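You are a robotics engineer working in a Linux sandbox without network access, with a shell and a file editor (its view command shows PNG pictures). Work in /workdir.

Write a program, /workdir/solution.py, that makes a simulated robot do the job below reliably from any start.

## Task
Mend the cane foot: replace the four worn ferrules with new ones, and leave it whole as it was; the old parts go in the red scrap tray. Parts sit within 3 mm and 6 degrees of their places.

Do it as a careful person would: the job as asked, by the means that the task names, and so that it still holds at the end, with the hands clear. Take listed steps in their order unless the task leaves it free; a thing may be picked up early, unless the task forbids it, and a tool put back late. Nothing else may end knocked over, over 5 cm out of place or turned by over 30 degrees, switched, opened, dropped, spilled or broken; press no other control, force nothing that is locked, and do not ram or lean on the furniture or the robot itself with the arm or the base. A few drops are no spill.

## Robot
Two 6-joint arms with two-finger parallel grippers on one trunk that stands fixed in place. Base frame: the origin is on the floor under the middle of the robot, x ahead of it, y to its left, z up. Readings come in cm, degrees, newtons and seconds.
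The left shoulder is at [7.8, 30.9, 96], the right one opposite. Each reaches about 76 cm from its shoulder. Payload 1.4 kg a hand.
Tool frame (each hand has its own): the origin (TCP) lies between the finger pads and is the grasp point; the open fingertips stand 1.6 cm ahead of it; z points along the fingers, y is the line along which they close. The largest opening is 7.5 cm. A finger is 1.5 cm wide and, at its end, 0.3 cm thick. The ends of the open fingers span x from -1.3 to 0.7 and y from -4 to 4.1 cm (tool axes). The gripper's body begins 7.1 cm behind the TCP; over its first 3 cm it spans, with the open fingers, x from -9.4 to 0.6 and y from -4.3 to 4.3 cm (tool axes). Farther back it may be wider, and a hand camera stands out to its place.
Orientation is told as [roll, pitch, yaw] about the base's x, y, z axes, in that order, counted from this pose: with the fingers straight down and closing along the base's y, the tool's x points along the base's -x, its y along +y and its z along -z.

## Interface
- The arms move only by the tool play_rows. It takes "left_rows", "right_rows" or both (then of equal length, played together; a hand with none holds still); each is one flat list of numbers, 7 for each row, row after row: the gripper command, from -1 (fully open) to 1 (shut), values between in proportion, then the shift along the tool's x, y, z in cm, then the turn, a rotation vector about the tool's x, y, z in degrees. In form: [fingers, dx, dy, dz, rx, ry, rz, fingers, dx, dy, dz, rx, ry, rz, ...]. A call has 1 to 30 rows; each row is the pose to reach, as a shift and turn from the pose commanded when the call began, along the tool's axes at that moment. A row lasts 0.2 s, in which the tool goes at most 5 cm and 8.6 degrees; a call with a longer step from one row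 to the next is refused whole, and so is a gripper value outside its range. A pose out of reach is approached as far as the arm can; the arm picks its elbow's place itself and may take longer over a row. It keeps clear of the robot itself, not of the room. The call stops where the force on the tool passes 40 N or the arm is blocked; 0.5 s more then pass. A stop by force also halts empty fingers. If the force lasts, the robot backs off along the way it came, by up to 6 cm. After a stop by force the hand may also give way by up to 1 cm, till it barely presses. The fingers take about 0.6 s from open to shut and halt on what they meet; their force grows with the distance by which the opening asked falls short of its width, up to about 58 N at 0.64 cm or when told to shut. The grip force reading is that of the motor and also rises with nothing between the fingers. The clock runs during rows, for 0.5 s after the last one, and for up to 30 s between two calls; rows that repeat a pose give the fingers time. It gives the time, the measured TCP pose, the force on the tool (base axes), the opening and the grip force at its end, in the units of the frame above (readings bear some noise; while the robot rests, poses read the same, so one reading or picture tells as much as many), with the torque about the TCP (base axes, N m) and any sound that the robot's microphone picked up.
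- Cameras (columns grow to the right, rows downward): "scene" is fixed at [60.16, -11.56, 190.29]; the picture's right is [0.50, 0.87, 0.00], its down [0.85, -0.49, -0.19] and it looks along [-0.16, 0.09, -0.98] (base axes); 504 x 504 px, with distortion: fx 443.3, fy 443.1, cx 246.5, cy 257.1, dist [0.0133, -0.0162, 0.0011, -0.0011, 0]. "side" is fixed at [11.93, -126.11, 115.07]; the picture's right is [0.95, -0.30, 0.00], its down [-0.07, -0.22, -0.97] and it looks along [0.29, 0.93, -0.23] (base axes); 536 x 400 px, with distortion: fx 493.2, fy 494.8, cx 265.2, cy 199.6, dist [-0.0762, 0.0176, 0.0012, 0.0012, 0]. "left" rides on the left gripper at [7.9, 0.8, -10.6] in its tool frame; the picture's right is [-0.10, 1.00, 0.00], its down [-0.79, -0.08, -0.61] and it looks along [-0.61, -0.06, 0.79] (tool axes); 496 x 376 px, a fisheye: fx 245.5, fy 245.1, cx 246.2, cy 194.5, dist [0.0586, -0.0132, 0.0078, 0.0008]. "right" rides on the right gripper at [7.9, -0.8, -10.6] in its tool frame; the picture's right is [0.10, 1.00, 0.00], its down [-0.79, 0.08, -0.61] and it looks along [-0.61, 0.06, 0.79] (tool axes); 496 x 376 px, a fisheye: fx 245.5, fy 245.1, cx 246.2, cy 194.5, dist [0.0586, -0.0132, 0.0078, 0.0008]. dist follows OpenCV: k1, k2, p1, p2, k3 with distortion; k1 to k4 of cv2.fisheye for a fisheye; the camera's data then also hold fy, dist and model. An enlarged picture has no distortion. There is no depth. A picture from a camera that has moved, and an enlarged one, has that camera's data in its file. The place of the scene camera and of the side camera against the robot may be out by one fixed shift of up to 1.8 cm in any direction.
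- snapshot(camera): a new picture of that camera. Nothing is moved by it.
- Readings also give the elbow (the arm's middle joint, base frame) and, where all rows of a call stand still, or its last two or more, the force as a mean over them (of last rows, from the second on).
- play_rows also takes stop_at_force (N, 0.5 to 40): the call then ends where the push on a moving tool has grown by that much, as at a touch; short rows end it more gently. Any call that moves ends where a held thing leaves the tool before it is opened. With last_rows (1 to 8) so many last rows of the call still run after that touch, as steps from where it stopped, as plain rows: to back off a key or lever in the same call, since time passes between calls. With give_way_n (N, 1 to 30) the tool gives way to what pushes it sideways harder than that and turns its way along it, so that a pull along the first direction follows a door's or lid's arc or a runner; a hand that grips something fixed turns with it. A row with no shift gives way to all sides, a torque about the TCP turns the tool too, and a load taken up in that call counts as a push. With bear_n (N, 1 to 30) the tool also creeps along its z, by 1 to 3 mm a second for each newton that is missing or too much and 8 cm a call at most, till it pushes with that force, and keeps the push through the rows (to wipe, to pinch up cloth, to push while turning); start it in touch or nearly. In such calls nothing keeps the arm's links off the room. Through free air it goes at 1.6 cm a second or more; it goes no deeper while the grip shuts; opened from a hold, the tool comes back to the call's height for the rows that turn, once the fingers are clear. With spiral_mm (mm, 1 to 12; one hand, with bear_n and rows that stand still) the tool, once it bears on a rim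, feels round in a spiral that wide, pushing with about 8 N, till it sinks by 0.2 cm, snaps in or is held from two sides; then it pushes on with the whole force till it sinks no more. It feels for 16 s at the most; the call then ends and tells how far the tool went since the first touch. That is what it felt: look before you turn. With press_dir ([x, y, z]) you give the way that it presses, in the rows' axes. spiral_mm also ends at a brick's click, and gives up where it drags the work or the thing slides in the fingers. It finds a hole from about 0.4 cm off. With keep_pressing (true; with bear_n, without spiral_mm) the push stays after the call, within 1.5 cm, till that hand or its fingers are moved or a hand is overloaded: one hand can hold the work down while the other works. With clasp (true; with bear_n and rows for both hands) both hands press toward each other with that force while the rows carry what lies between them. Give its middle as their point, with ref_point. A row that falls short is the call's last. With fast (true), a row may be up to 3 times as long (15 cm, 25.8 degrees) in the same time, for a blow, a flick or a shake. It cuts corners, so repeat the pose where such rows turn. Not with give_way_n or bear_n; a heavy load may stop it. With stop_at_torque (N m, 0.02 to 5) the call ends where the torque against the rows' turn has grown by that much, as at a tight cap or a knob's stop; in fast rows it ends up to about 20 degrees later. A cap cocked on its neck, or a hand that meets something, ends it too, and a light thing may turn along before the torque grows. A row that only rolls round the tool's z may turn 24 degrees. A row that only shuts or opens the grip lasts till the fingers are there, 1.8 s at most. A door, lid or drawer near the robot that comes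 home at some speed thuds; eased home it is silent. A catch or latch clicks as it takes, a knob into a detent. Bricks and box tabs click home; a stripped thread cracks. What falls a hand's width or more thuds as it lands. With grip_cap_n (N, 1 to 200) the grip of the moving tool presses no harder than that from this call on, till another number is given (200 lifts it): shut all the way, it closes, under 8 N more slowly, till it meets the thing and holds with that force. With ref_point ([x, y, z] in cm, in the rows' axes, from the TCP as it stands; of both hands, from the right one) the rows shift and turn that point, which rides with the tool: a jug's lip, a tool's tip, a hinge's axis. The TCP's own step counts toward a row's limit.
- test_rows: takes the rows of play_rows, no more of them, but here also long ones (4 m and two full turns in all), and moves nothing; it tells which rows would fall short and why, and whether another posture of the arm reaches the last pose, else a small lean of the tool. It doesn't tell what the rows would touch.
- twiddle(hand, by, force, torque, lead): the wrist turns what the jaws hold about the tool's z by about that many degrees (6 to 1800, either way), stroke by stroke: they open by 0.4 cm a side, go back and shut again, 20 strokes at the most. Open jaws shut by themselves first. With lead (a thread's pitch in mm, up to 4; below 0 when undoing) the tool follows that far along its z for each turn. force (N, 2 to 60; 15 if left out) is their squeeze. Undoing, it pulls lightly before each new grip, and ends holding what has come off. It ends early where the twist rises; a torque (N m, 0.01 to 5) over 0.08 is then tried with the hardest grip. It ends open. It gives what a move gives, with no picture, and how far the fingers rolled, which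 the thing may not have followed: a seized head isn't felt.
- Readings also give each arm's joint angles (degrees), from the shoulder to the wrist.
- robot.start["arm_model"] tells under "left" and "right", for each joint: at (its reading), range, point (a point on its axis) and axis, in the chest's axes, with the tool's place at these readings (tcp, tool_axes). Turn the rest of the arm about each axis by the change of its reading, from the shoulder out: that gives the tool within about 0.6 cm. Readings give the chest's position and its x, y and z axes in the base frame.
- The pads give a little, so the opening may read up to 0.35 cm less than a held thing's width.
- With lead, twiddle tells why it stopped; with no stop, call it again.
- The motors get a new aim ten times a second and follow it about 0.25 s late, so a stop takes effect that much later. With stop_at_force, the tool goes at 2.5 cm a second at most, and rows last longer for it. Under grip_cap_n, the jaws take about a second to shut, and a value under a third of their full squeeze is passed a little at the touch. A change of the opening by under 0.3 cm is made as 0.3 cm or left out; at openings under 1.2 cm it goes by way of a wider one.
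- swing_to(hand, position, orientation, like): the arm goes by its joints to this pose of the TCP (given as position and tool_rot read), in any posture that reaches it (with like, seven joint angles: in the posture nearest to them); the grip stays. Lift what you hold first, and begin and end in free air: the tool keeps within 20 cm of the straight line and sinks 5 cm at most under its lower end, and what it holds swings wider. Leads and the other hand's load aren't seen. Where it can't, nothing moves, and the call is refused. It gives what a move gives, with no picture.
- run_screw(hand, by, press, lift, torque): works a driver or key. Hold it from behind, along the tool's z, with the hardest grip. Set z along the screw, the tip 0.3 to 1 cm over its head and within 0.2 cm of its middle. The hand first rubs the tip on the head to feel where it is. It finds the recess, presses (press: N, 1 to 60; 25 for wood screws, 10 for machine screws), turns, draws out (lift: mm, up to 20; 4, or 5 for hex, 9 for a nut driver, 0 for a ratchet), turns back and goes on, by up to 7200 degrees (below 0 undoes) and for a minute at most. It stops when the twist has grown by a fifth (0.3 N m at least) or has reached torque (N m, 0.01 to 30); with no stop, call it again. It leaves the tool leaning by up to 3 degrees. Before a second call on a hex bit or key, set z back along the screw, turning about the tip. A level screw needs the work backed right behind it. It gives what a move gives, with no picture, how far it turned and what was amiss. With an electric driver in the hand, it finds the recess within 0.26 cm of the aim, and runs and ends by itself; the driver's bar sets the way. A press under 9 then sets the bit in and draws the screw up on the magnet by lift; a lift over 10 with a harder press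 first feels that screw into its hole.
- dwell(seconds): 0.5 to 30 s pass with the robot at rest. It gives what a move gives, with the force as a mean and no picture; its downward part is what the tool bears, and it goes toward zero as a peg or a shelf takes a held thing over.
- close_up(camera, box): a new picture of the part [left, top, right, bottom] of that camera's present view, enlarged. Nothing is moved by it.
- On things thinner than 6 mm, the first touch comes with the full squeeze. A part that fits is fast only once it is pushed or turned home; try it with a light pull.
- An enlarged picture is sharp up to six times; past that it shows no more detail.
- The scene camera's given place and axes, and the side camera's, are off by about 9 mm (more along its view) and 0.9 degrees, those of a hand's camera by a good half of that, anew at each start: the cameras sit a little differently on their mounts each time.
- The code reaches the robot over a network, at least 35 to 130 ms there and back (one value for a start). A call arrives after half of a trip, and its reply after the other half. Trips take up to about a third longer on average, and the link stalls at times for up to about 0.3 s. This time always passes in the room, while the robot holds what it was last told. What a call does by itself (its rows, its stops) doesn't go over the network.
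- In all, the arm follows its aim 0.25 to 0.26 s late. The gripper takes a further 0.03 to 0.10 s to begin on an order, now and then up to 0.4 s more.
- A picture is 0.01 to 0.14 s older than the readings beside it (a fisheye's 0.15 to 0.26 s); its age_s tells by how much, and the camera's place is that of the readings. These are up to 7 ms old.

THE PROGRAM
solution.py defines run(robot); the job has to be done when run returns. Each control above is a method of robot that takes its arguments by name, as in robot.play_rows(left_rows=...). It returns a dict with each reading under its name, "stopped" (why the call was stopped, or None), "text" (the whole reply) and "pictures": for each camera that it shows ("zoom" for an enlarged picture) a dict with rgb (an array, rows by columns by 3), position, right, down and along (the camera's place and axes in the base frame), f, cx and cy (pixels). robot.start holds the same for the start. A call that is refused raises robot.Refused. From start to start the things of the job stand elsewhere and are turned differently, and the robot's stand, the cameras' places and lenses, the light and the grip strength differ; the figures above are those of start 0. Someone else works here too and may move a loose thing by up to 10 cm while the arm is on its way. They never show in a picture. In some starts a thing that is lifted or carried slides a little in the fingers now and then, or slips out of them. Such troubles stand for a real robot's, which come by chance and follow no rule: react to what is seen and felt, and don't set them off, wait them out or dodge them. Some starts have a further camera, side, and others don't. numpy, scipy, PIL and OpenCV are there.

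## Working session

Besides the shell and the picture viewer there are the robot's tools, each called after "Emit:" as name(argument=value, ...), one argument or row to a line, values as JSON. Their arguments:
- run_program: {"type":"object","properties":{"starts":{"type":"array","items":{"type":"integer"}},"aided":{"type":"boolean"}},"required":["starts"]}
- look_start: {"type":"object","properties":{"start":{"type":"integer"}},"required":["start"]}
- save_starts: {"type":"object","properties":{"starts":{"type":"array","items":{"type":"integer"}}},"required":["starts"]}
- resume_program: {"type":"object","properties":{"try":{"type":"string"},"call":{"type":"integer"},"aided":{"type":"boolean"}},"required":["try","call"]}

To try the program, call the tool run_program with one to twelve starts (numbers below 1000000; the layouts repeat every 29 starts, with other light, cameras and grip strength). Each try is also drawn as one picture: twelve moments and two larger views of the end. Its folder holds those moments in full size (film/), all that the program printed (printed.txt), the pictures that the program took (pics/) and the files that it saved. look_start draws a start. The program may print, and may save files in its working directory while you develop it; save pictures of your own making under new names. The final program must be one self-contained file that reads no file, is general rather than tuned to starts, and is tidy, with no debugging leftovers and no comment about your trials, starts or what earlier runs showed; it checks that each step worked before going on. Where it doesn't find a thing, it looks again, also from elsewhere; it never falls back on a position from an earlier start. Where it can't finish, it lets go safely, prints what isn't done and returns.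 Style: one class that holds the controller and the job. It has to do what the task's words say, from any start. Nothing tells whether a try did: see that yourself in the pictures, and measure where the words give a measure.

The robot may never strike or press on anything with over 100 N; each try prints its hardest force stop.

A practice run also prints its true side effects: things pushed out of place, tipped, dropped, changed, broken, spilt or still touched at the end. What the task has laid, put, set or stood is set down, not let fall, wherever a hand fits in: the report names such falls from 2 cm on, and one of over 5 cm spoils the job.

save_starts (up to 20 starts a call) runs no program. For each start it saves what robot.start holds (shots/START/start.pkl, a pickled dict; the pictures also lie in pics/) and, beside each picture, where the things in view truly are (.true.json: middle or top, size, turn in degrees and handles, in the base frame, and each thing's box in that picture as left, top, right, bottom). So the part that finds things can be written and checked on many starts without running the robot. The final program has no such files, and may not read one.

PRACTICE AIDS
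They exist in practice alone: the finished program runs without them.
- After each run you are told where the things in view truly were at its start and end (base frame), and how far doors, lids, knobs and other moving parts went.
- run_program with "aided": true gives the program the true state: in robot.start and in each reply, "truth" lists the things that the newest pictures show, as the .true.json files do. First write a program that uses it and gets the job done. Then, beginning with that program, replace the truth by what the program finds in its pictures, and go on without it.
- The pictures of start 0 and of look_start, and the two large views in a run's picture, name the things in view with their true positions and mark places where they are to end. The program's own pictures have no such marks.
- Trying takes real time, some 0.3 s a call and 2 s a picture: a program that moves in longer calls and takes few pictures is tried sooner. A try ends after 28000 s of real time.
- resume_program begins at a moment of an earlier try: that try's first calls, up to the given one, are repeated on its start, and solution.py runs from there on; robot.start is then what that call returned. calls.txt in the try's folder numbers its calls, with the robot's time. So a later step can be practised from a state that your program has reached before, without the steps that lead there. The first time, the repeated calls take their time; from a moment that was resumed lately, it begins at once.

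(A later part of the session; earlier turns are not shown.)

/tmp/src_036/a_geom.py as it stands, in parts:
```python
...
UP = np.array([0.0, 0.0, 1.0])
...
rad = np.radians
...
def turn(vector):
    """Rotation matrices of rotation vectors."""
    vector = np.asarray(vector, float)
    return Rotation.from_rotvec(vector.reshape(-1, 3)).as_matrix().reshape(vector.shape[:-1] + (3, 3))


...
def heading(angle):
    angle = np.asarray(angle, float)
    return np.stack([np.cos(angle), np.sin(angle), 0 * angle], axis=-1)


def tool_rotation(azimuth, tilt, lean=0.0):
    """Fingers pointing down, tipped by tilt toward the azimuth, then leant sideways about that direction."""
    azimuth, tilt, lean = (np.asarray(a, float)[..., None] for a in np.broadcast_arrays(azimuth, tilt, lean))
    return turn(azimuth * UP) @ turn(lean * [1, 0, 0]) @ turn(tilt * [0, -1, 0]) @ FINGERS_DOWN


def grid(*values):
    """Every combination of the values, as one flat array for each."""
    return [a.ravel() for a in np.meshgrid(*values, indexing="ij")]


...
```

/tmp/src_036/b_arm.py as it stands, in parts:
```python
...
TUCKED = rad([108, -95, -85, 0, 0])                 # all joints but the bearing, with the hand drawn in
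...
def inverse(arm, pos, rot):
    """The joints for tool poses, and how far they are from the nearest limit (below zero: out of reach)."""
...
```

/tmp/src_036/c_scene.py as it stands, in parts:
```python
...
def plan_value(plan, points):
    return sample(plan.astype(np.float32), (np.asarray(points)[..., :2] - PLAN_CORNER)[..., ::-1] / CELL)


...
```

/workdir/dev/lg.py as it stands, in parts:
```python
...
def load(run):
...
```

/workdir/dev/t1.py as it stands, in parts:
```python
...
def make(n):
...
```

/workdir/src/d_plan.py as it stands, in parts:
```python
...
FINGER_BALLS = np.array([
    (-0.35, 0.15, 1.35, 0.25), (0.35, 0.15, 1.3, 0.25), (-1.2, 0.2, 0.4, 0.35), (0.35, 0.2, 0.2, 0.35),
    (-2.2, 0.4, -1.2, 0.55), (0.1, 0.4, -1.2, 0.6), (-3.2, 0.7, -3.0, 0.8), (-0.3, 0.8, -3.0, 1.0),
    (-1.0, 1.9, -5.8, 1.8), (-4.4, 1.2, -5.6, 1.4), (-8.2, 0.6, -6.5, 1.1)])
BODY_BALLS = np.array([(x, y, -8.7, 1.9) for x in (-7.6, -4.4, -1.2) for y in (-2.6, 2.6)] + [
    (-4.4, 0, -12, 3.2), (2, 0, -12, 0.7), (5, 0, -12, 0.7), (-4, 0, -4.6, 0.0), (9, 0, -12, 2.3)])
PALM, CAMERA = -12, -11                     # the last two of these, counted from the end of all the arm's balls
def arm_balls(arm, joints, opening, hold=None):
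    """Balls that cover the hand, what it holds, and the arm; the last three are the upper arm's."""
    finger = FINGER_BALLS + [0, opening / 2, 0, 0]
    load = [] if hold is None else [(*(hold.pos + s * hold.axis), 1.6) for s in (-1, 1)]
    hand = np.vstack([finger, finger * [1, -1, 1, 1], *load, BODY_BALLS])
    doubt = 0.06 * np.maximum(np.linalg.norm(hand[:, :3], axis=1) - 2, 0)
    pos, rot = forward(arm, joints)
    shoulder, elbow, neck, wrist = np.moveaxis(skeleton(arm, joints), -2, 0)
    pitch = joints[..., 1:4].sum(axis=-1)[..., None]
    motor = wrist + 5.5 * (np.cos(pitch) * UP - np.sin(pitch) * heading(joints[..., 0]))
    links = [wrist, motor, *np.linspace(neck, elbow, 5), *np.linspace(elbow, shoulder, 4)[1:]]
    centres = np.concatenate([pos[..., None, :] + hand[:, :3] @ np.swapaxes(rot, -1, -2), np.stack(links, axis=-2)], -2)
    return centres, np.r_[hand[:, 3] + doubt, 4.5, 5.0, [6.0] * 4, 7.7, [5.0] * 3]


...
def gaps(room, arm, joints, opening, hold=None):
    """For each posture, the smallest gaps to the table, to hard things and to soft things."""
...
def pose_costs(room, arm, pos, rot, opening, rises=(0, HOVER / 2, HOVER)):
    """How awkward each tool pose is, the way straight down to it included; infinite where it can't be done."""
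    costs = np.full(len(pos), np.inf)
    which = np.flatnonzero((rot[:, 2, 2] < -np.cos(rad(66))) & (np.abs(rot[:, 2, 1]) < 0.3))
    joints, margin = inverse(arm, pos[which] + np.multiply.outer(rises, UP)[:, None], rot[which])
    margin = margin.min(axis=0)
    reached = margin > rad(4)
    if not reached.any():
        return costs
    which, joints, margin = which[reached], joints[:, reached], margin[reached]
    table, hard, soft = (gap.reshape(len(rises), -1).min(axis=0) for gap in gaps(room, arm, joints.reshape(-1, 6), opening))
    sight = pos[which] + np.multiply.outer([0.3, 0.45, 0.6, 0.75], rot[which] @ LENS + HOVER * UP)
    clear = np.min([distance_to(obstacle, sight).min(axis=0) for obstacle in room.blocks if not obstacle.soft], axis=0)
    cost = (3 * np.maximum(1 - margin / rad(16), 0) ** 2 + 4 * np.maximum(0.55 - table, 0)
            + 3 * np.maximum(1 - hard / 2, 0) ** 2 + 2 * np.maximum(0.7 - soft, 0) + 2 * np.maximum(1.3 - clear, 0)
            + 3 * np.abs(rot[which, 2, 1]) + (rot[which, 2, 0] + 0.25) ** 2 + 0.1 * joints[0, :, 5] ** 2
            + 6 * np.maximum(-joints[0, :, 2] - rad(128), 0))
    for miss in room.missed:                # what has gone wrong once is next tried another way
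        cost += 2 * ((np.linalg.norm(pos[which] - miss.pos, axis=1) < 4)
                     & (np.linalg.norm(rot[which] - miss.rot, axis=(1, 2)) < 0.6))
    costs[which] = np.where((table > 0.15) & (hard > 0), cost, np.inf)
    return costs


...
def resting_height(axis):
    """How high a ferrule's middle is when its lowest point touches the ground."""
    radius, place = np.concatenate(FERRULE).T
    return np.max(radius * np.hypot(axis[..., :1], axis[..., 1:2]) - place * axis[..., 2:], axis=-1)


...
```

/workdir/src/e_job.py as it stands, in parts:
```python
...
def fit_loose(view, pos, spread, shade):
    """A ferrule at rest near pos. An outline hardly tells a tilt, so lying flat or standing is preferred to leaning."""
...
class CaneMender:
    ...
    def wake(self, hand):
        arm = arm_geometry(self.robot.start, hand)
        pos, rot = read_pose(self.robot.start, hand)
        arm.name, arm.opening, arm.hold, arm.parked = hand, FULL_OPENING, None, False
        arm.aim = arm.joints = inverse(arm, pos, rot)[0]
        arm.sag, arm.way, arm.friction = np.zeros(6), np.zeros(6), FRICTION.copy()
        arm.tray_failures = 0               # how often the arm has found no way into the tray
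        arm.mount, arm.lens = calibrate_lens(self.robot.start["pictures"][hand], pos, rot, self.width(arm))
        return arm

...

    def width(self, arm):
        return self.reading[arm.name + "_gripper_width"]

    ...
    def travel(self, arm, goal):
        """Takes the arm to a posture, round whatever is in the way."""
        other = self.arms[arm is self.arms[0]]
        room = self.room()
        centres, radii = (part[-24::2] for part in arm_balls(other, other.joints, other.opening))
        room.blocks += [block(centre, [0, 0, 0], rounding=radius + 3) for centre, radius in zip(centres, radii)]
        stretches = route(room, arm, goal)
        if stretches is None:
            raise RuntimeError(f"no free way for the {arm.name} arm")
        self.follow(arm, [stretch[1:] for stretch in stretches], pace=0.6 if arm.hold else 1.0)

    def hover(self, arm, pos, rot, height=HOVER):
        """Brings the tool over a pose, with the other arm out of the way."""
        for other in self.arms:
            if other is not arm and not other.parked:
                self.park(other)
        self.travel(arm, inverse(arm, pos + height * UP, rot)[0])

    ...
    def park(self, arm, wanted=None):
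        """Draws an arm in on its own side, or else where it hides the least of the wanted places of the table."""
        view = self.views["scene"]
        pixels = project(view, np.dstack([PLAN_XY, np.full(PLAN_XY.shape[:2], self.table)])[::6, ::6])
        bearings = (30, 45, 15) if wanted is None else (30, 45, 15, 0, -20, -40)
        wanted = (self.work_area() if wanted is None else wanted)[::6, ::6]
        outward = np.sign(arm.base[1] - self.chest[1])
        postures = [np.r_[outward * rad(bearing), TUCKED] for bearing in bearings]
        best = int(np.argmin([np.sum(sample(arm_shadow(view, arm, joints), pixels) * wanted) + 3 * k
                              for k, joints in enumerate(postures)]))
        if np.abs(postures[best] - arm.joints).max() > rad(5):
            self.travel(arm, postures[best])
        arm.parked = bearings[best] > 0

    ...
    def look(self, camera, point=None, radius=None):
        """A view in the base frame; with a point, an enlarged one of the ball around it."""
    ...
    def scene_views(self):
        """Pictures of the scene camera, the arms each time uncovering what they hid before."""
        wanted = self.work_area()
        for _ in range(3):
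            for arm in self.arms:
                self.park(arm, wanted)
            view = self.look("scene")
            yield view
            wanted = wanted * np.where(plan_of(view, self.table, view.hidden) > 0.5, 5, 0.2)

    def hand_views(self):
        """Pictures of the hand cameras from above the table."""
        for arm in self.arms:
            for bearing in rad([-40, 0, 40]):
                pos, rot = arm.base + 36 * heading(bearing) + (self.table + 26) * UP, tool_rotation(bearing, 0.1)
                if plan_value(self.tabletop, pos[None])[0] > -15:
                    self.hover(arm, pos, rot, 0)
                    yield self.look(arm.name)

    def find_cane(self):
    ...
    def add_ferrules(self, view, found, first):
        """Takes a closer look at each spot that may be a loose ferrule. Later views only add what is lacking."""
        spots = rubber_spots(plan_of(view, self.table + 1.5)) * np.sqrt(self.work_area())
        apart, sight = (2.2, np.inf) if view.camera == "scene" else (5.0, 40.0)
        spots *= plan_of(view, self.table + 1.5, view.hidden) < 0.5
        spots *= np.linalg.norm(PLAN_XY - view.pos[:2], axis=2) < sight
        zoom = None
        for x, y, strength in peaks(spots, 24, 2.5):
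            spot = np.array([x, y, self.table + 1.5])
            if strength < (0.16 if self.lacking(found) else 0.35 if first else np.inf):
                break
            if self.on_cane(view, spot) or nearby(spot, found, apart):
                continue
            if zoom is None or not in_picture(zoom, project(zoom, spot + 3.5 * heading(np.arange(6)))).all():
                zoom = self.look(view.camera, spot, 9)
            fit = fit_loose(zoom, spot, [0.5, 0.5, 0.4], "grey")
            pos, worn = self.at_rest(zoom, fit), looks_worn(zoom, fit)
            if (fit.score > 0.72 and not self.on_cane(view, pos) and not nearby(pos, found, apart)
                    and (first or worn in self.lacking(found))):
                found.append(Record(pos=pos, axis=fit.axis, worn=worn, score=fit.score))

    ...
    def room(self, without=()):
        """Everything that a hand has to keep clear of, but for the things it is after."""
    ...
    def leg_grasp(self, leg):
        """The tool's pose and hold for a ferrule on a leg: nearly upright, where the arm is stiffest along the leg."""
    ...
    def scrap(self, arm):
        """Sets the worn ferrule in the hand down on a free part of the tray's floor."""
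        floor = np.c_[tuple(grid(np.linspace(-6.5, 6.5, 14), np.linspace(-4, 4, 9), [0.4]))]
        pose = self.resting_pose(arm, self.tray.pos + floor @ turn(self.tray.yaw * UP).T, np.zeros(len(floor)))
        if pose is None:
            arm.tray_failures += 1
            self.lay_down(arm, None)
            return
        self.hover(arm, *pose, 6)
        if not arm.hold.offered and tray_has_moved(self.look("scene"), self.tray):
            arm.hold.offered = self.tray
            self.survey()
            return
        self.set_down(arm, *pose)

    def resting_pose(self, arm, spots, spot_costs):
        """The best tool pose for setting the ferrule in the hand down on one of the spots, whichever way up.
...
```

View /workdir/dev/m1.png

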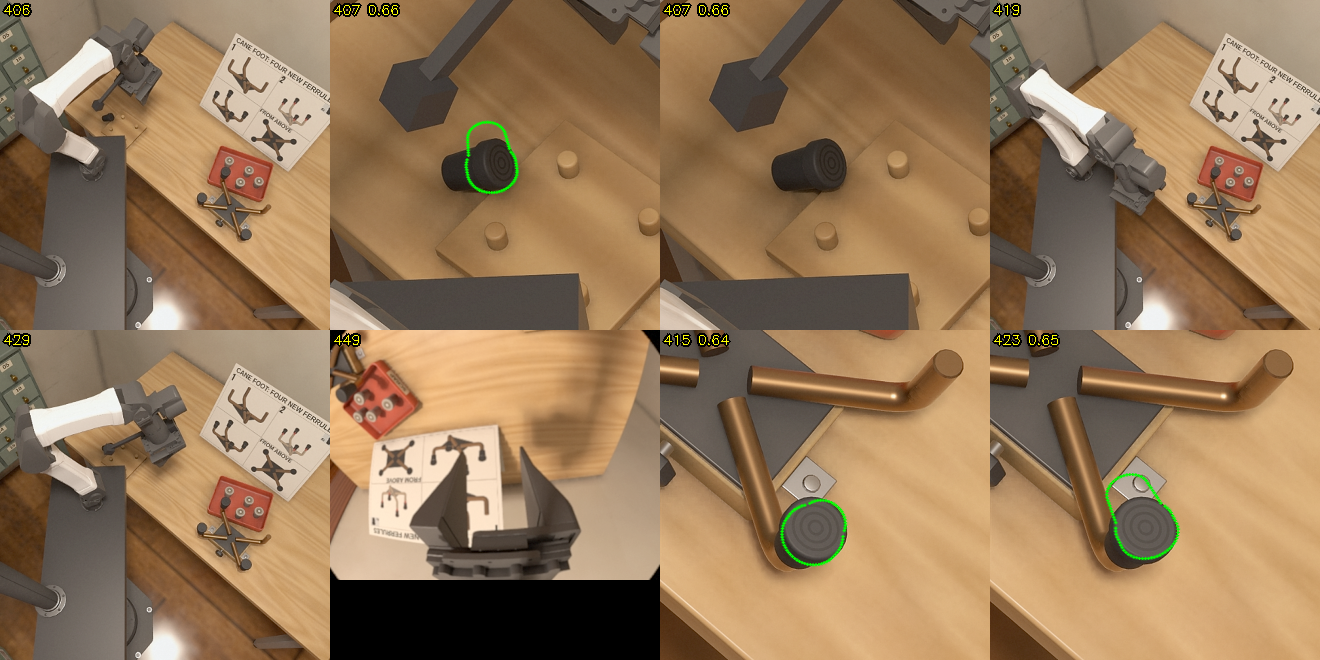

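```bash
cd /workdir; python - <<'E'
p='src/d_plan.py';s=open(p).read()
s=s.replace("""    finger = FINGER_BALLS + [0, opening / 2, 0, 0]
    load""","""    finger = FINGER_BALLS + [0, max(opening, hold.width if hold else 0) / 2, 0, 0]
    load""")
open(p,'w').write(s)
E
cat > dev/t16.py <<'E'
# how many worn ferrules can the fitter set straight into the tray?
import sys,time
sys.path.insert(0,'dev')
from t1 import *
import d_plan,e_job
exec(sys.argv[1])
for n in map(int,sys.argv[2:]):
  out=[]
  for seed in range(6 if n==15 else 2):
    rng=np.random.default_rng(seed);j=make(n);j.tray.pos[:2]+=rng.normal(size=2)*.5;j.loose=[];arm=j.fitter;res=[]
    for leg in sorted(j.legs,key=lambda l:np.linalg.norm(l.pos-j.tray.pos)):
        pos,rot,hold=j.leg_grasp(leg);leg.state='bare';arm.hold=hold
        j.pose=lambda a:(pos+6*UP,rot)
        floor = np.c_[tuple(grid(np.linspace(-6.5, 6.5, 14), np.linspace(-4, 4, 9), [0.4]))]
        p=j.resting_pose(arm,j.tray.pos + floor @ turn(j.tray.yaw * UP).T, np.zeros(len(floor)))
        if p is None: res.append('--');continue
        c=p[0]+p[1]@hold.pos;ax=p[1]@hold.axis;j.loose.append(Record(pos=c,axis=ax,worn=True))
        g=gaps(j.room([j.loose[-1]]),arm,inverse(arm,p[0]+np.outer([0,3,6],UP),np.tile(p[1],(3,1,1)))[0],4.2)
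        res.append(f'{c[2]-74.4-resting_height(ax):.1f}/{g[1].min():.1f}')
    out.append(' '.join(res))
  print(n,' | '.join(out),flush=True)
E
export OMP_NUM_THREADS=1; python dev/t16.py "pass" 15 4 10 27 9; echo; python dev/t16.py "d_plan.BODY_BALLS[-2,3]=1.5" 15 4 10 27 9
```

```text
15 1.2/0.5 1.2/0.6 -- -- | 1.2/0.4 1.2/0.2 -- -- | 1.2/0.6 1.2/0.8 -- -- | 0.6/0.0 -- -- -- | 1.2/0.1 1.2/0.6 -- -- | -0.0/0.0 1.2/0.5 -- --
4 0.0/2.4 0.0/2.2 -0.0/1.7 0.6/1.9 | 0.0/2.6 0.0/2.6 0.0/1.4 0.0/1.0
10 -0.0/2.8 0.0/1.8 -0.0/1.8 -0.0/0.8 | -0.0/2.7 0.0/2.2 0.0/2.0 -0.0/0.8
27 -0.0/1.3 -0.0/2.3 -0.0/1.0 -0.0/1.3 | -0.0/1.6 -0.0/1.9 -0.0/0.9 0.0/1.5
9 -0.0/2.4 -0.0/1.3 -0.0/1.9 0.0/1.0 | -0.0/2.1 -0.0/1.1 -0.0/1.9 0.0/1.0

15 1.2/0.5 1.2/0.6 -- -- | 1.2/0.4 1.2/0.2 -- -- | 1.2/0.6 1.2/0.8 -- -- | 0.6/0.0 -- -- -- | 1.2/0.1 1.2/0.6 -- -- | -0.0/0.0 1.2/0.5 -- --
4 0.0/2.4 0.0/2.2 -0.0/1.7 0.6/1.9 | 0.0/2.6 0.0/2.6 0.0/1.4 0.0/1.0
10 -0.0/2.8 0.0/1.8 -0.0/1.8 0.0/1.6 | -0.0/2.7 0.0/2.2 0.0/2.0 0.0/1.2
27 -0.0/1.3 -0.0/2.3 -0.0/1.0 -0.0/1.3 | -0.0/1.6 -0.0/1.9 -0.0/0.9 0.0/1.5
9 -0.0/2.4 -0.0/1.3 -0.0/1.9 0.0/1.0 | -0.0/2.1 -0.0/1.1 -0.0/1.9 0.0/1.0
```

```bash
cd /workdir; export OMP_NUM_THREADS=1; sed -i 's/(-4, 0, -4.6, 0.0)/(-4, 0, -4.6, 1.5)/' src/d_plan.py; for v in "[0,0,0.6,1.2,1.8]" "[0,0,0.6,1.2,1.8,2.4]" "[0,0,0.6,1.2,1.8,2.4,3.2]"; do echo $v; python dev/t16.py "import inspect,textwrap;s=textwrap.dedent(inspect.getsource(CaneMender.resting_pose)).replace('[0, 0, 0.6, 1.2]','$v');exec(s,e_job.__dict__);CaneMender.resting_pose=e_job.resting_pose" 15 4; done
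```

```text
[0,0,0.6,1.2,1.8]
15 0.6/0.6 1.8/0.4 -- -- | 0.6/0.1 1.8/0.1 -- -- | 0.6/0.7 -- 1.8/0.6 -- | 1.2/0.0 1.8/1.0 -- -- | 0.6/0.4 1.8/0.5 -- -- | 0.6/0.7 1.8/1.1 1.8/0.0 --
4 0.0/2.4 -0.0/2.6 -0.0/1.7 -0.0/0.9 | 0.0/2.6 -0.0/2.6 0.0/1.4 -0.0/0.9
[0,0,0.6,1.2,1.8,2.4]
15 0.6/0.6 1.8/0.4 2.4/0.2 -- | 0.6/0.1 1.8/0.1 2.4/0.1 -- | 0.6/0.7 2.4/0.0 1.8/0.6 -- | 1.8/0.9 -- -- -- | 0.6/0.4 1.8/0.5 2.4/0.2 -- | 0.6/0.7 1.8/1.1 2.4/0.2 --
4 0.0/2.4 0.0/2.1 0.0/1.6 0.0/0.7 | 0.0/2.6 0.0/2.1 0.0/1.7 0.0/0.7
[0,0,0.6,1.2,1.8,2.4,3.2]
15 0.6/0.6 -- 2.4/0.4 3.2/0.5 | 0.6/0.7 3.2/0.6 3.2/0.1 -- | 0.6/0.7 3.2/0.0 2.4/0.6 -- | 1.8/1.1 0.6/0.2 -- -- | 0.6/0.4 2.4/0.5 3.2/0.3 -- | 0.6/0.7 3.2/0.3 2.4/1.2 3.2/0.5
4 0.0/2.4 0.0/1.8 -0.0/3.0 0.0/0.7 | 0.0/2.6 0.0/1.8 -0.0/3.9 0.6/0.9
```

```bash
cd /workdir; python - <<'E'
p='src/d_plan.py';s=open(p).read()
s=s.replace("""            + 3 * np.maximum(1 - hard / 2, 0) ** 2 + 2 * np.maximum(0.7 - soft, 0) + 2 * np.maximum(1.3 - clear, 0)
""","""            + np.interp(hard, [0, 0.6, 1.2, 2], [6, 1.7, 0.5, 0]) + 2 * np.maximum(0.7 - soft, 0)
            + 2 * np.maximum(1.3 - clear, 0)
""")
open(p,'w').write(s)
p='src/e_job.py';s=open(p).read()
def rep(a,b):
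    global s
    assert s.count(a)==1,a
    s=s.replace(a,b)
rep("""        floor = np.c_[tuple(grid(np.linspace(-6.5, 6.5, 14), np.linspace(-4, 4, 9), [0.4]))]
        pose = self.resting_pose(arm, self.tray.pos + floor @ turn(self.tray.yaw * UP).T, np.zeros(len(floor)))
        if pose is None:
""","""        floor = np.c_[tuple(grid(np.linspace(-6.5, 6.5, 14), np.linspace(-4, 4, 9), [0.4]))]
        floor = self.tray.pos + floor @ turn(self.tray.yaw * UP).T
        pose = self.resting_pose(arm, floor, np.zeros(len(floor)))
        if pose is None and self.other_than(arm).tray_failures:
            pose = self.resting_pose(arm, floor + 2 * UP, np.zeros(len(floor)))
        if pose is None:
""")
rep('''        """Sets the worn ferrule in the hand down on a free part of the tray's floor."""
''','''        """Sets the worn ferrule in the hand down on a free part of the tray's floor.

        If the hand doesn't fit in, the ferrule is passed on. If neither hand does, it is let go at the rim's height."""
''')
rep("""        other = self.arms[arm is self.arms[0]]
        room = self.room()
""","""        other, room = self.other_than(arm), self.room()
""")
rep("""        for other in self.arms:
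            if other is not arm and not other.parked:
                self.park(other)
""","""        if not self.other_than(arm).parked:
            self.park(self.other_than(arm))
""")
rep("""    def width(self, arm):
""","""    def other_than(self, arm):
        return self.arms[arm is self.arms[0]]

    def width(self, arm):
""")
rep("""            for arm in self.arms:
                self.park(arm, wanted)
""","""            for arm in sorted(self.arms, key=lambda arm: arm.joints[1]):    # an outstretched arm draws in first
                self.park(arm, wanted)
""")
rep('''        """Pictures of the hand cameras from above the table."""
        for arm in self.arms:
            for bearing in rad([-40, 0, 40]):
                pos, rot = arm.base + 36 * heading(bearing) + (self.table + 26) * UP, tool_rotation(bearing, 0.1)
                if plan_value(self.tabletop, pos[None])[0] > -15:
                    self.hover(arm, pos, rot, 0)
                    yield self.look(arm.name)
''','''        """Pictures of the hand cameras, each arm drawn in and turned to one part of the table after another."""
        for arm in self.arms:
            self.park(self.other_than(arm))
            for bearing in arm.outward * rad([-40, 0, 40, 80]):
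                if plan_value(self.tabletop, arm.base[None] + 40 * heading(bearing))[0] > -8:
                    self.travel(arm, np.r_[bearing, TUCKED])
                    yield self.look(arm.name)
''')
rep("""        outward = np.sign(arm.base[1] - self.chest[1])
        postures = [np.r_[outward * rad(bearing), TUCKED] for bearing in bearings]
""","""        postures = [np.r_[arm.outward * rad(bearing), TUCKED] for bearing in bearings]
""")
rep("""        arm.aim = arm.joints = inverse(arm, pos, rot)[0]
""","""        arm.outward = np.sign(arm.base[1] - self.chest[1])
        arm.aim = arm.joints = inverse(arm, pos, rot)[0]
""")
rep("(5.0, 40.0)","(5.0, 55.0)")
rep("""            fit = fit_loose(zoom, spot, [0.5, 0.5, 0.4], "grey")
""","""            fit = fit_loose(zoom, spot, [0.5, 0.5, 0.4], "grey")
            if 0.55 < fit.score < 0.85:     # perhaps only a part of it was found
                fit = max(fit, fit_loose(zoom, spot, [1.0, 1.0, 0.4], "grey"), key=lambda fit: fit.rank)
""")
open(p,'w').write(s)
E
cat > dev/t17.py <<'E'
# survey fits of middling score: what does a wider second fit give?
import sys,glob,re
sys.path.insert(0,'/workdir/dev')
from lg import *
np.set_printoptions(suppress=True,precision=1,linewidth=200)
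for run in sys.argv[1:]:
    V,F,P=load(run);done=[]
    for f in F:
        if f.kind=='ferrule' and 'rots' not in f.args and f.n in V and f.args['spread'][2]==0.4 and .55<f.score<.85:
            if any(np.linalg.norm(f.pos-p)<.5 for p in done): continue
            done.append(f.pos)
            r=fit_loose(V[f.n],f.args['pos'],[1,1,.4],'grey')
            print(run,f.n,V[f.n].camera,f'{f.score:.2f}->{r.score:.2f}',f.pos,r.pos,'***' if r.score>.72>f.score else '',flush=True)
E
export OMP_NUM_THREADS=1; (python dev/t17.py 037_start{3049,3078,3107,3060,3147,3031} > /tmp/a.txt &);  python dev/t17.py 036_start{3033,3026,3027,3025} 035_start{62,131,64,86,61,65} 037_start{3136,3165,3176} > /tmp/b.txt; sleep 20; cat /tmp/a.txt /tmp/b.txt
```

```text
037_start3049 67 scene 0.67->0.68 [10.  58.6 75.7] [10.  58.8 75.4] 
037_start3049 128 scene 0.75->0.75 [24.1 62.8 75.6] [24.1 63.1 75.2] 
037_start3049 264 left 0.63->0.62 [63.2 44.6 75.5] [63.3 44.8 75.2] 
037_start3049 268 left 0.56->0.60 [42.9 23.5 75.5] [45.  24.6 75.4] 
037_start3049 324 scene 0.81->0.81 [53.  36.5 75.3] [53.  36.6 75.3] 
037_start3049 415 scene 0.64->0.91 [55.7 10.6 74.7] [54.9 10.1 75.2] ***
037_start3049 423 scene 0.65->0.91 [55.3 11.5 74.8] [54.9 10.1 75.3] ***
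037_start3078 64 scene 0.82->0.81 [10.5 57.6 75.2] [10.5 57.6 75.3] 
037_start3147 49 scene 0.60->0.60 [ 55.4 -10.2  75.4] [ 55.5 -10.2  75.3] 
037_start3147 82 scene 0.80->0.80 [30.7 28.  75. ] [30.7 28.  75.1] 
037_start3031 40 scene 0.63->0.60 [13.  64.8 75.2] [13.  64.8 75.2] 
037_start3031 107 scene 0.61->0.60 [16.1 38.9 75.3] [16.2 38.9 75.2] 
036_start3033 398 left 0.63->0.63 [ 71.4 -35.3  75.5] [ 71.4 -35.2  75.5] 
036_start3033 398 left 0.68->0.66 [ 70.1 -33.9  76.4] [ 70.4 -34.2  76.2] 
036_start3033 398 left 0.62->0.61 [ 65.7 -29.6  76.1] [ 66.1 -29.9  75.8] 
036_start3033 398 left 0.61->0.66 [ 67.5 -31.4  74.9] [ 66.3 -30.1  75. ] 
036_start3033 401 left 0.75->0.76 [ 68.1 -41.3  75.5] [ 68.  -41.   75.7] 
036_start3025 73 scene 0.55->0.55 [48.2 52.3 76.1] [48.2 52.5 75.7] 
035_start62 63 scene 0.85->0.85 [29.5 30.1 75.4] [29.5 30.1 75.4] 
035_start62 90 scene 0.55->0.56 [11.1 57.5 74.7] [11.2 57.2 75.2] 
035_start62 226 left 0.69->0.66 [62.5 37.8 75.2] [62.3 37.7 75.4] 
035_start62 230 left 0.55->0.47 [75.7 35.1 75.9] [76.  35.2 75.7] 
035_start62 241 left 0.55->0.56 [42.6 23.4 75.7] [42.9 23.1 75.2] 
035_start62 287 left 0.58->0.59 [48.9 24.9 75.6] [49.1 25.  75.4] 
035_start62 288 left 0.59->0.57 [63.9 35.6 75.1] [62.4 37.  75.5] 
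035_start62 404 left 0.55->0.51 [69.8 37.3 74.8] [68.6 37.3 75.5] 
035_start62 493 left 0.65->0.59 [62.8 36.7 75.2] [61.9 36.8 75.4] 
035_start62 594 left 0.57->0.66 [63.5 35.4 75.4] [62.  37.5 75.5] 
035_start62 645 left 0.71->0.59 [62.2 37.4 75.3] [61.5 36.3 76. ] 
035_start62 645 left 0.63->0.58 [64.  35.1 75. ] [62.  36.7 75.3] 
035_start62 702 left 0.66->0.60 [55.2  3.4 75.7] [55.7  2.8 75.5] 
035_start131 54 scene 0.84->0.83 [36.7 22.5 75.1] [36.7 22.5 75.2] 
035_start131 56 scene 0.79->0.80 [34.6 28.8 75. ] [34.6 28.8 75. ] 
035_start131 75 scene 0.84->0.84 [38.7 15.3 75. ] [38.6 15.3 75. ] 
035_start131 121 scene 0.79->0.79 [42.9 25.2 75.2] [42.9 25.2 75.3] 
035_start131 138 scene 0.80->0.80 [40.9 22.8 74.8] [40.8 22.8 74.9] 
035_start131 158 scene 0.81->0.81 [34.  20.9 75. ] [34.  20.9 75. ] 
035_start131 352 scene 0.70->0.94 [69.8 -8.8 75. ] [68.4 -8.3 75. ] ***
035_start131 359 scene 0.65->0.64 [-3.4 52.9 75. ] [-3.3 52.7 75.2] 
035_start131 371 scene 0.62->0.62 [47.6 -9.3 75.6] [47.6 -9.3 75.4] 
035_start131 372 scene 0.57->0.57 [-5.6 55.5 75.3] [-5.6 55.5 75.3] 
035_start131 376 scene 0.75->0.81 [ 6.3 62.8 75. ] [ 6.4 62.5 75.2] 
035_start131 385 scene 0.66->0.65 [-4.3 48.9 74.9] [-4.2 48.8 75.2] 
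035_start131 399 left 0.55->0.52 [69.7 36.4 75.7] [70.2 36.3 75.4] 
035_start131 411 right 0.61->0.61 [38.1 53.4 76.3] [38.2 54.3 75.8] 
035_start131 413 right 0.59->0.57 [38.4 56.2 74.8] [38.4 55.8 75. ] 
035_start131 426 scene 0.63->0.57 [-4.3 55.1 75.1] [-4.3 54.9 75.2] 
035_start131 433 scene 0.73->0.73 [ 5.9 63.1 75.1] [ 5.9 63.1 75.2] 
035_start131 444 scene 0.63->0.63 [-3.8 49.4 74.9] [-3.8 49.3 75.2] 
035_start131 459 left 0.55->0.55 [68.  37.6 75. ] [68.  38.3 75.1] 
035_start131 473 right 0.61->0.62 [41.8 79.9 75.4] [41.9 80.2 75.4] 
035_start131 505 scene 0.58->0.57 [-3.2 49.9 74.9] [-4.6 49.9 75.2] 
035_start131 517 left 0.56->0.58 [68.2 38.3 74.9] [68.3 38.3 74.9] 
035_start131 532 right 0.61->0.61 [40.5 74.1 75. ] [40.4 73.8 75.1] 
035_start131 544 scene 0.64->0.56 [-4.9 54.9 75.2] [-5.9 55.4 75.3] 
035_start131 548 scene 0.75->0.83 [ 5.3 63.4 75.2] [ 5.4 63.3 75.3] 
035_start131 584 right 0.56->0.56 [37.9 53.9 76.1] [38.1 54.7 75.7] 
035_start131 584 right 0.61->0.55 [38.2 55.8 75.2] [38.1 55.6 75.2] 
035_start131 584 right 0.58->0.60 [38.4 57.8 74.2] [38.3 56.8 74.7] 
035_start131 610 scene 0.58->0.60 [-4.8 49.7 75. ] [-3.5 49.5 75.2] 
035_start131 671 scene 0.85->0.85 [43.4 13.3 75.1] [43.3 13.3 75.4] 
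035_start64 71 scene 0.82->0.82 [60.   3.9 75.1] [60.   3.9 75.1] 
035_start64 73 scene 0.57->0.61 [46.6 52.  76. ] [46.6 52.  75.6] 
035_start65 70 scene 0.57->0.57 [46.9 52.3 76. ] [46.9 52.6 75.6] 
037_start3136 67 scene 0.56->0.56 [15.4 44.6 75.2] [15.4 44.6 75.3] 
037_start3136 75 scene 0.85->0.85 [29.3 30.3 74.9] [29.3 30.3 74.9] 
037_start3136 227 left 0.60->0.60 [48.2 25.2 75.5] [48.2 25.2 75.5] 
037_start3136 237 left 0.56->0.58 [42.8 23.5 75.6] [45.  24.9 75.4] 
037_start3165 167 scene 0.57->0.57 [-7.  68.  75.3] [-7.  68.  75.2] 
037_start3165 189 left 0.63->0.64 [69.1 37.8 75. ] [69.1 37.9 74.9] 
037_start3165 198 left 0.55->0.59 [42.7 23.4 75.4] [44.9 24.5 75.2] 
037_start3176 46 scene 0.57->0.58 [ 53.4 -14.8  75.3] [ 53.5 -14.8  75.2] 
037_start3176 71 scene 0.83->0.84 [61.8 -0.9 75.5] [61.8 -0.9 75.5] 
037_start3176 71 scene 0.85->0.83 [64.7  1.8 75.1] [64.7  1.8 75. ] 
037_start3176 89 scene 0.84->0.85 [37.3 16.2 75.1] [37.3 16.2 75.1] 
```

```bash
cd /workdir && wc -l src/*.py && cat src/c_scene.py
```

```text
  294 src/a_geom.py
   92 src/b_arm.py
  204 src/c_scene.py
  181 src/d_plan.py
  932 src/e_job.py
 1703 total
from b_arm import *


# ---------------------------------------------------------------- finding things on the table

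LEG_PLACES = np.array([[-6.0, -8.5, 0], [-6, 8.5, 0], [6, 8.5, 0], [6, -8.5, 0]])
TRAY_HALF, TRAY_HEIGHT = np.array([10.0, 7.5]), 3.5
BOARD_HALF, BOARD_HEIGHT = 6.25, 1.2
PEG_PLACES = np.array([[-3.0, -3, 0], [-3, 3, 0], [3, 3, 0], [3, -3, 0]])
CELL = 1 / 3                                # of the plan, a picture of the work area from straight above
PLAN_CORNER = np.array([-15.0, -100.0])
PLAN_XY = PLAN_CORNER + CELL * np.dstack(np.mgrid[:330, :600])


def plan_of(view, height, image=None):
    points = np.dstack([PLAN_XY, np.full(PLAN_XY.shape[:2], height)])
    return sample(view.rgb if image is None else image, project(view, points))


def plan_value(plan, points):
    return sample(plan.astype(np.float32), (np.asarray(points)[..., :2] - PLAN_CORNER)[..., ::-1] / CELL)


def ring_mean(plan, inner, outer):
    radius = np.hypot(*np.mgrid[-12:13, -12:13]) * CELL
    ring = ((radius >= inner) & (radius <= outer)).astype(np.float32)
    return cv2.filter2D(plan.astype(np.float32), -1, ring / ring.sum())


def peaks(plan, count, apart):
    """The highest points of a plan, no two closer than apart, as x, y and value."""
    plan, found = plan.copy(), []
    for _ in range(count):
        row, column = np.unravel_index(np.argmax(plan), plan.shape)
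        found.append([*PLAN_XY[row, column], plan[row, column]])
        cv2.circle(plan, (int(column), int(row)), int(apart / CELL), -9.0, -1)
    return np.array(found)


def redness(rgb):
    """Above 0.25 on the tray, near zero on grey, below zero on wood."""
    logs = np.log(rgb.astype(np.float32) + 10)
    return logs[..., 0] - 2 * logs[..., 1] + logs[..., 2]


def depth_inside(mask):
    """How far each place of a plan lies inside a region; below zero outside it."""
    mask = mask.astype(np.uint8)
    inside, outside = (np.minimum(cv2.distanceTransform(m, cv2.DIST_L2, 5), 999) for m in (mask, 1 - mask))
    return CELL * (inside - outside)


def largest_region(mask):
    count, labels, stats, _ = cv2.connectedComponentsWithStats(mask.astype(np.uint8))
    return labels == 1 + np.argmax(stats[1:, cv2.CC_STAT_AREA]) if count > 1 else labels > 0


def filled_hull(mask):
    filled = np.zeros(mask.shape, np.uint8)
    if mask.any():
        cv2.fillConvexPoly(filled, cv2.convexHull(cv2.findNonZero(mask.astype(np.uint8))), 1)
    return filled > 0


def best_rectangle(evidence):
    """How deep each place of a plan lies inside the rectangle that takes in the most evidence."""
    places, values = PLAN_XY[::3, ::3].reshape(-1, 2), evidence[::3, ::3].ravel()
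    middle, fits = np.median(places[values > 0.5], axis=0), []
    for yaw in rad(np.arange(0, 90, 1)):
        axes = turn(yaw * UP)[:2, :2]
        cells, bounds = ((places - middle) @ axes + 250).astype(int), np.array([[235, 235], [265, 265]])
        for k in (0, 1, 0, 1):
            band = (cells[:, 1 - k] >= bounds[0, 1 - k]) & (cells[:, 1 - k] < bounds[1, 1 - k])
            sums = np.r_[0, np.cumsum(np.bincount(cells[:, k], values * band))]
            high = np.argmax(sums - np.minimum.accumulate(sums))
            bounds[:, k] = high - np.argmin(sums[high::-1]), high
        fits.append((np.ptp(sums[bounds[:, 1]]), axes, bounds - 250))
    _, axes, (low, high) = max(fits, key=lambda fit: fit[0])
    local = (PLAN_XY - middle) @ axes
    return np.minimum(local - low, high - local).min(axis=2)


def table_regions(view, table):
    """How deep each place lies inside the table's top, and inside the leaflet that stands on it."""
    plan = plan_of(view, table)
    light, warmth = np.moveaxis(tones(plan), 2, 0)
    wood = (warmth > 0.55) & (redness(plan) < -0.05)
    lit = np.percentile(light[wood], 80)
    seen = plan_of(view, table, 1 - view.hidden) > 0.5
    evidence = np.clip((light - lit + 0.55) / 0.4, -1, 1)
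    evidence = np.where(wood | (evidence < 0), evidence, 0.4 * (light > lit))
    top = best_rectangle(evidence * seen * (redness(plan) < 0.25) - 0.02)
    pale = (warmth < 0.5) & (light > lit - 0.3) & seen
    printed = ring_mean(pale, 0, 3) * ring_mean(pale & (light > ring_mean(light, 0, 1) + 0.08), 0, 4)
    paper = filled_hull(largest_region(ring_mean(pale & (top > 0) & (ring_mean(printed > 0.04, 0, 4) > 0.1), 0, 1) > 0.7))
    return top, depth_inside(paper)


def rubber_spots(plan):
    """How much each place looks like a ferrule: a dull or dark patch among warm or bright tones."""
    light, warmth = np.moveaxis(tones(plan), 2, 0)
    darker, duller = (ring_mean(tone, 2.3, 3.3) - ring_mean(tone, 0, 1.2) for tone in (light, np.minimum(warmth, 0.9)))
    contrast = duller + 0.25 * np.minimum(darker, 1) + 2 * np.minimum(darker + 0.1, 0)
    ground = ring_mean((warmth > 0.55) | (light > np.percentile(light, 90)), 2.3, 4)
    return contrast * np.minimum(ground / 0.7, 1) * (ring_mean(plan.any(axis=2), 0, 2) > 0.99)


def looks_worn(view, ferrule):
    """Worn ferrules are grey, hardly darker than the table; new ones are black."""
    ways = heading(rad(np.arange(0, 360, 15)))
    light = tones(view.rgb)[..., 0]
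    own, around = (sample(light, project(view, ferrule.pos + reach * ways)) for reach in (0.8, 2.8))
    return bool(np.median(own) - np.percentile(around, 60) > -0.42)


def shifted(plan, offset):
    """The plan's values at an offset from each place."""
    return cv2.warpAffine(plan, np.c_[np.eye(2), -offset[1::-1] / CELL], plan.shape[::-1])


def guess_cane(view, height):
    """The tops of four worn ferrules on the corners of the foot's rectangle, and how clear the faintest is.

    A worn top is a colourless bull's-eye: a bright dot, a dark ring and a pale rim."""
    plan = plan_of(view, height)
    light, warmth = np.moveaxis(tones(plan), 2, 0)
    ways = heading(rad(np.arange(0, 360, 45)))
    ring = np.array([shifted(light, 0.8 * way) for way in ways])
    rim = np.array([shifted(light, 1.25 * way) for way in ways])
    eyes = np.minimum(light - ring.max(axis=0), 0.15) + np.minimum(np.sort(rim - ring, axis=0)[2], 0.05)
    eyes -= np.maximum(ring_mean(warmth, 0, 1.3) - 0.5, 0) + np.maximum(ring.std(axis=0) - 0.06, 0)
    tops = peaks(eyes, 30, 2.5)[:, :2] @ [1, 1j]
    first, second = (ends[:, None] for ends in grid(tops, tops))
    shape = LEG_PLACES @ [1, 1j, 0]
    stretch = (first - second) / 2 / shape[0]
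    corners = (first + second) / 2 + stretch * shape
    corners = np.dstack([corners.real, corners.imag, np.full(corners.shape, height)])
    clearness = plan_value(cv2.dilate(eyes, np.ones((3, 3))), corners)
    score = np.where(np.abs(np.abs(stretch[:, 0]) - 1) < 0.18, clearness.min(axis=1) + clearness.mean(axis=1), -9)
    best = int(np.argmax(score))
    return view.pos + (corners[best] - view.pos) / np.abs(stretch[best]), float(clearness[best].min())


def find_tray(view, table, area):
    """The tray's middle and yaw whose silhouette best covers the red in a picture, and the share of it seen red."""
    reddest = cv2.blur(((redness(plan_of(view, table + 2)) > 0.25) & area).astype(np.float32), (45, 45))
    middle, around = peaks(reddest, 1, 1)[0], np.arange(-21, 21.1, 0.75)
    pixels = project(view, np.r_[middle[:2], table + TRAY_HEIGHT] + np.c_[tuple(grid(around, around, [0]))])
    pixels = pixels[in_picture(view, pixels) & (sample(view.hidden, pixels) < 0.5)]
    if len(pixels) < 20:
        return Record(share=0.0)
    colours = sample(cv2.blur(view.rgb, (3, 3)), pixels)[None]
    red, warmth = redness(colours)[0], tones(colours)[0, :, 1]
    evidence = np.clip((red - 0.18) / 0.15, -1, 1) * np.where(red > 0.18, 1, np.clip((warmth - 0.4) / 0.2, 0, 1))
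    levels = [((on_level(view, pixels, table + height) @ [1, 1j, 0]).astype(np.complex64), TRAY_HALF - inset)
              for height, inset in ((TRAY_HEIGHT, 0.0), (0.5, 0.7))]
    rng = np.random.default_rng(0)
    tried = np.c_[middle[:2] + 2.5 * rng.normal(size=(1500, 2)), rng.uniform(0, np.pi, 1500)]
    for width in (1.0, 0.5, 0.25, 0.1, 0.0):
        inside = False
        for places, half in levels:
            local = (places - (tried[:, :2] @ [1, 1j])[:, None]) * np.exp(-1j * tried[:, 2:])
            inside = inside | (np.abs(local.real) < half[0]) & (np.abs(local.imag) < half[1])
        order = np.argsort(1.5 * np.linalg.norm(tried[:, :2] - middle[:2], axis=1) - inside @ evidence)
        share = np.sum(evidence[inside[order[0]]] > 0.5) / max(inside[order[0]].sum(), 60)
        tried = np.repeat(tried[order[:15]], 15, axis=0) + width * rng.normal(size=(225, 3)) * [1, 1, 0.1]
    return Record(pos=np.r_[tried[0, :2], table], yaw=tried[0, 2], share=float(share))


def depth_in_tray(tray, points):
    """How far inside the tray's rim the points lie, as seen from above."""
    return np.min(TRAY_HALF - np.abs((points[..., :2] - tray.pos[:2]) @ turn(tray.yaw * UP)[:2, :2]), axis=-1)


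def tray_has_moved(view, tray):
    """Whether red shows well outside the place where the tray stood, or wood well inside it."""
    height, depth = tray.pos[2] + 2, depth_in_tray(tray, PLAN_XY)
    plan = plan_of(view, height)
    red, wood = redness(plan) > 0.25, (redness(plan) < -0.05) & (tones(plan)[..., 1] > 0.55)
    amiss = (red & (depth < -2) & (depth > -12)) | (wood & (depth > 2))
    return np.sum(amiss & (plan_of(view, height, view.hidden) < 0.5)) * CELL ** 2 > 8


def find_board(view, table, area):
    """The peg board is wood on wood: it is told by its straight rim and its four pegs."""
    plan = plan_of(view, table + BOARD_HEIGHT)
    light, warmth = np.moveaxis(tones(plan), 2, 0)
    wood = cv2.erode(((warmth > 0.6) & (redness(plan) < 0.1)).astype(np.float32), np.ones((3, 3)))
    smooth = cv2.GaussianBlur(light, (0, 0), 0.7)
    slope = np.dstack([cv2.Sobel(smooth, -1, 0, 1), cv2.Sobel(smooth, -1, 1, 0)]) / 8
    knobs = np.minimum(ring_mean(np.minimum(np.linalg.norm(slope, axis=2), 0.08) * wood, 0.3, 1.0), 0.04)
    offsets = CELL * np.dstack(np.mgrid[-32:33, -32:33]) @ [1, 1j]
    best = Record(score=-1.0)
    for yaw in rad(np.arange(0, 90, 4)):
        local, score = offsets * np.exp(-1j * yaw), 0
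        for across, along, normal in ((local.real, local.imag, yaw), (local.imag, local.real, yaw + np.pi / 2)):
            edge = np.abs(slope @ heading(normal)[:2]) - np.abs(slope @ heading(normal + np.pi / 2)[:2])
            rim = (np.abs(np.abs(across) - BOARD_HALF - 0.1) < 0.35) & (np.abs(along) < BOARD_HALF)
            score = score + cv2.filter2D((np.clip(edge, -0.04, 0.04) * wood).astype(np.float32), -1, rim / rim.sum())
        pegs = np.min([shifted(knobs, turn(yaw * UP) @ peg) for peg in PEG_PLACES], axis=0)
        x, y, value = peaks((score + pegs) * area, 1, 1)[0]
        if value > best.score:
            best = Record(pos=np.array([x, y, table]), yaw=yaw, score=value)
    return best
```

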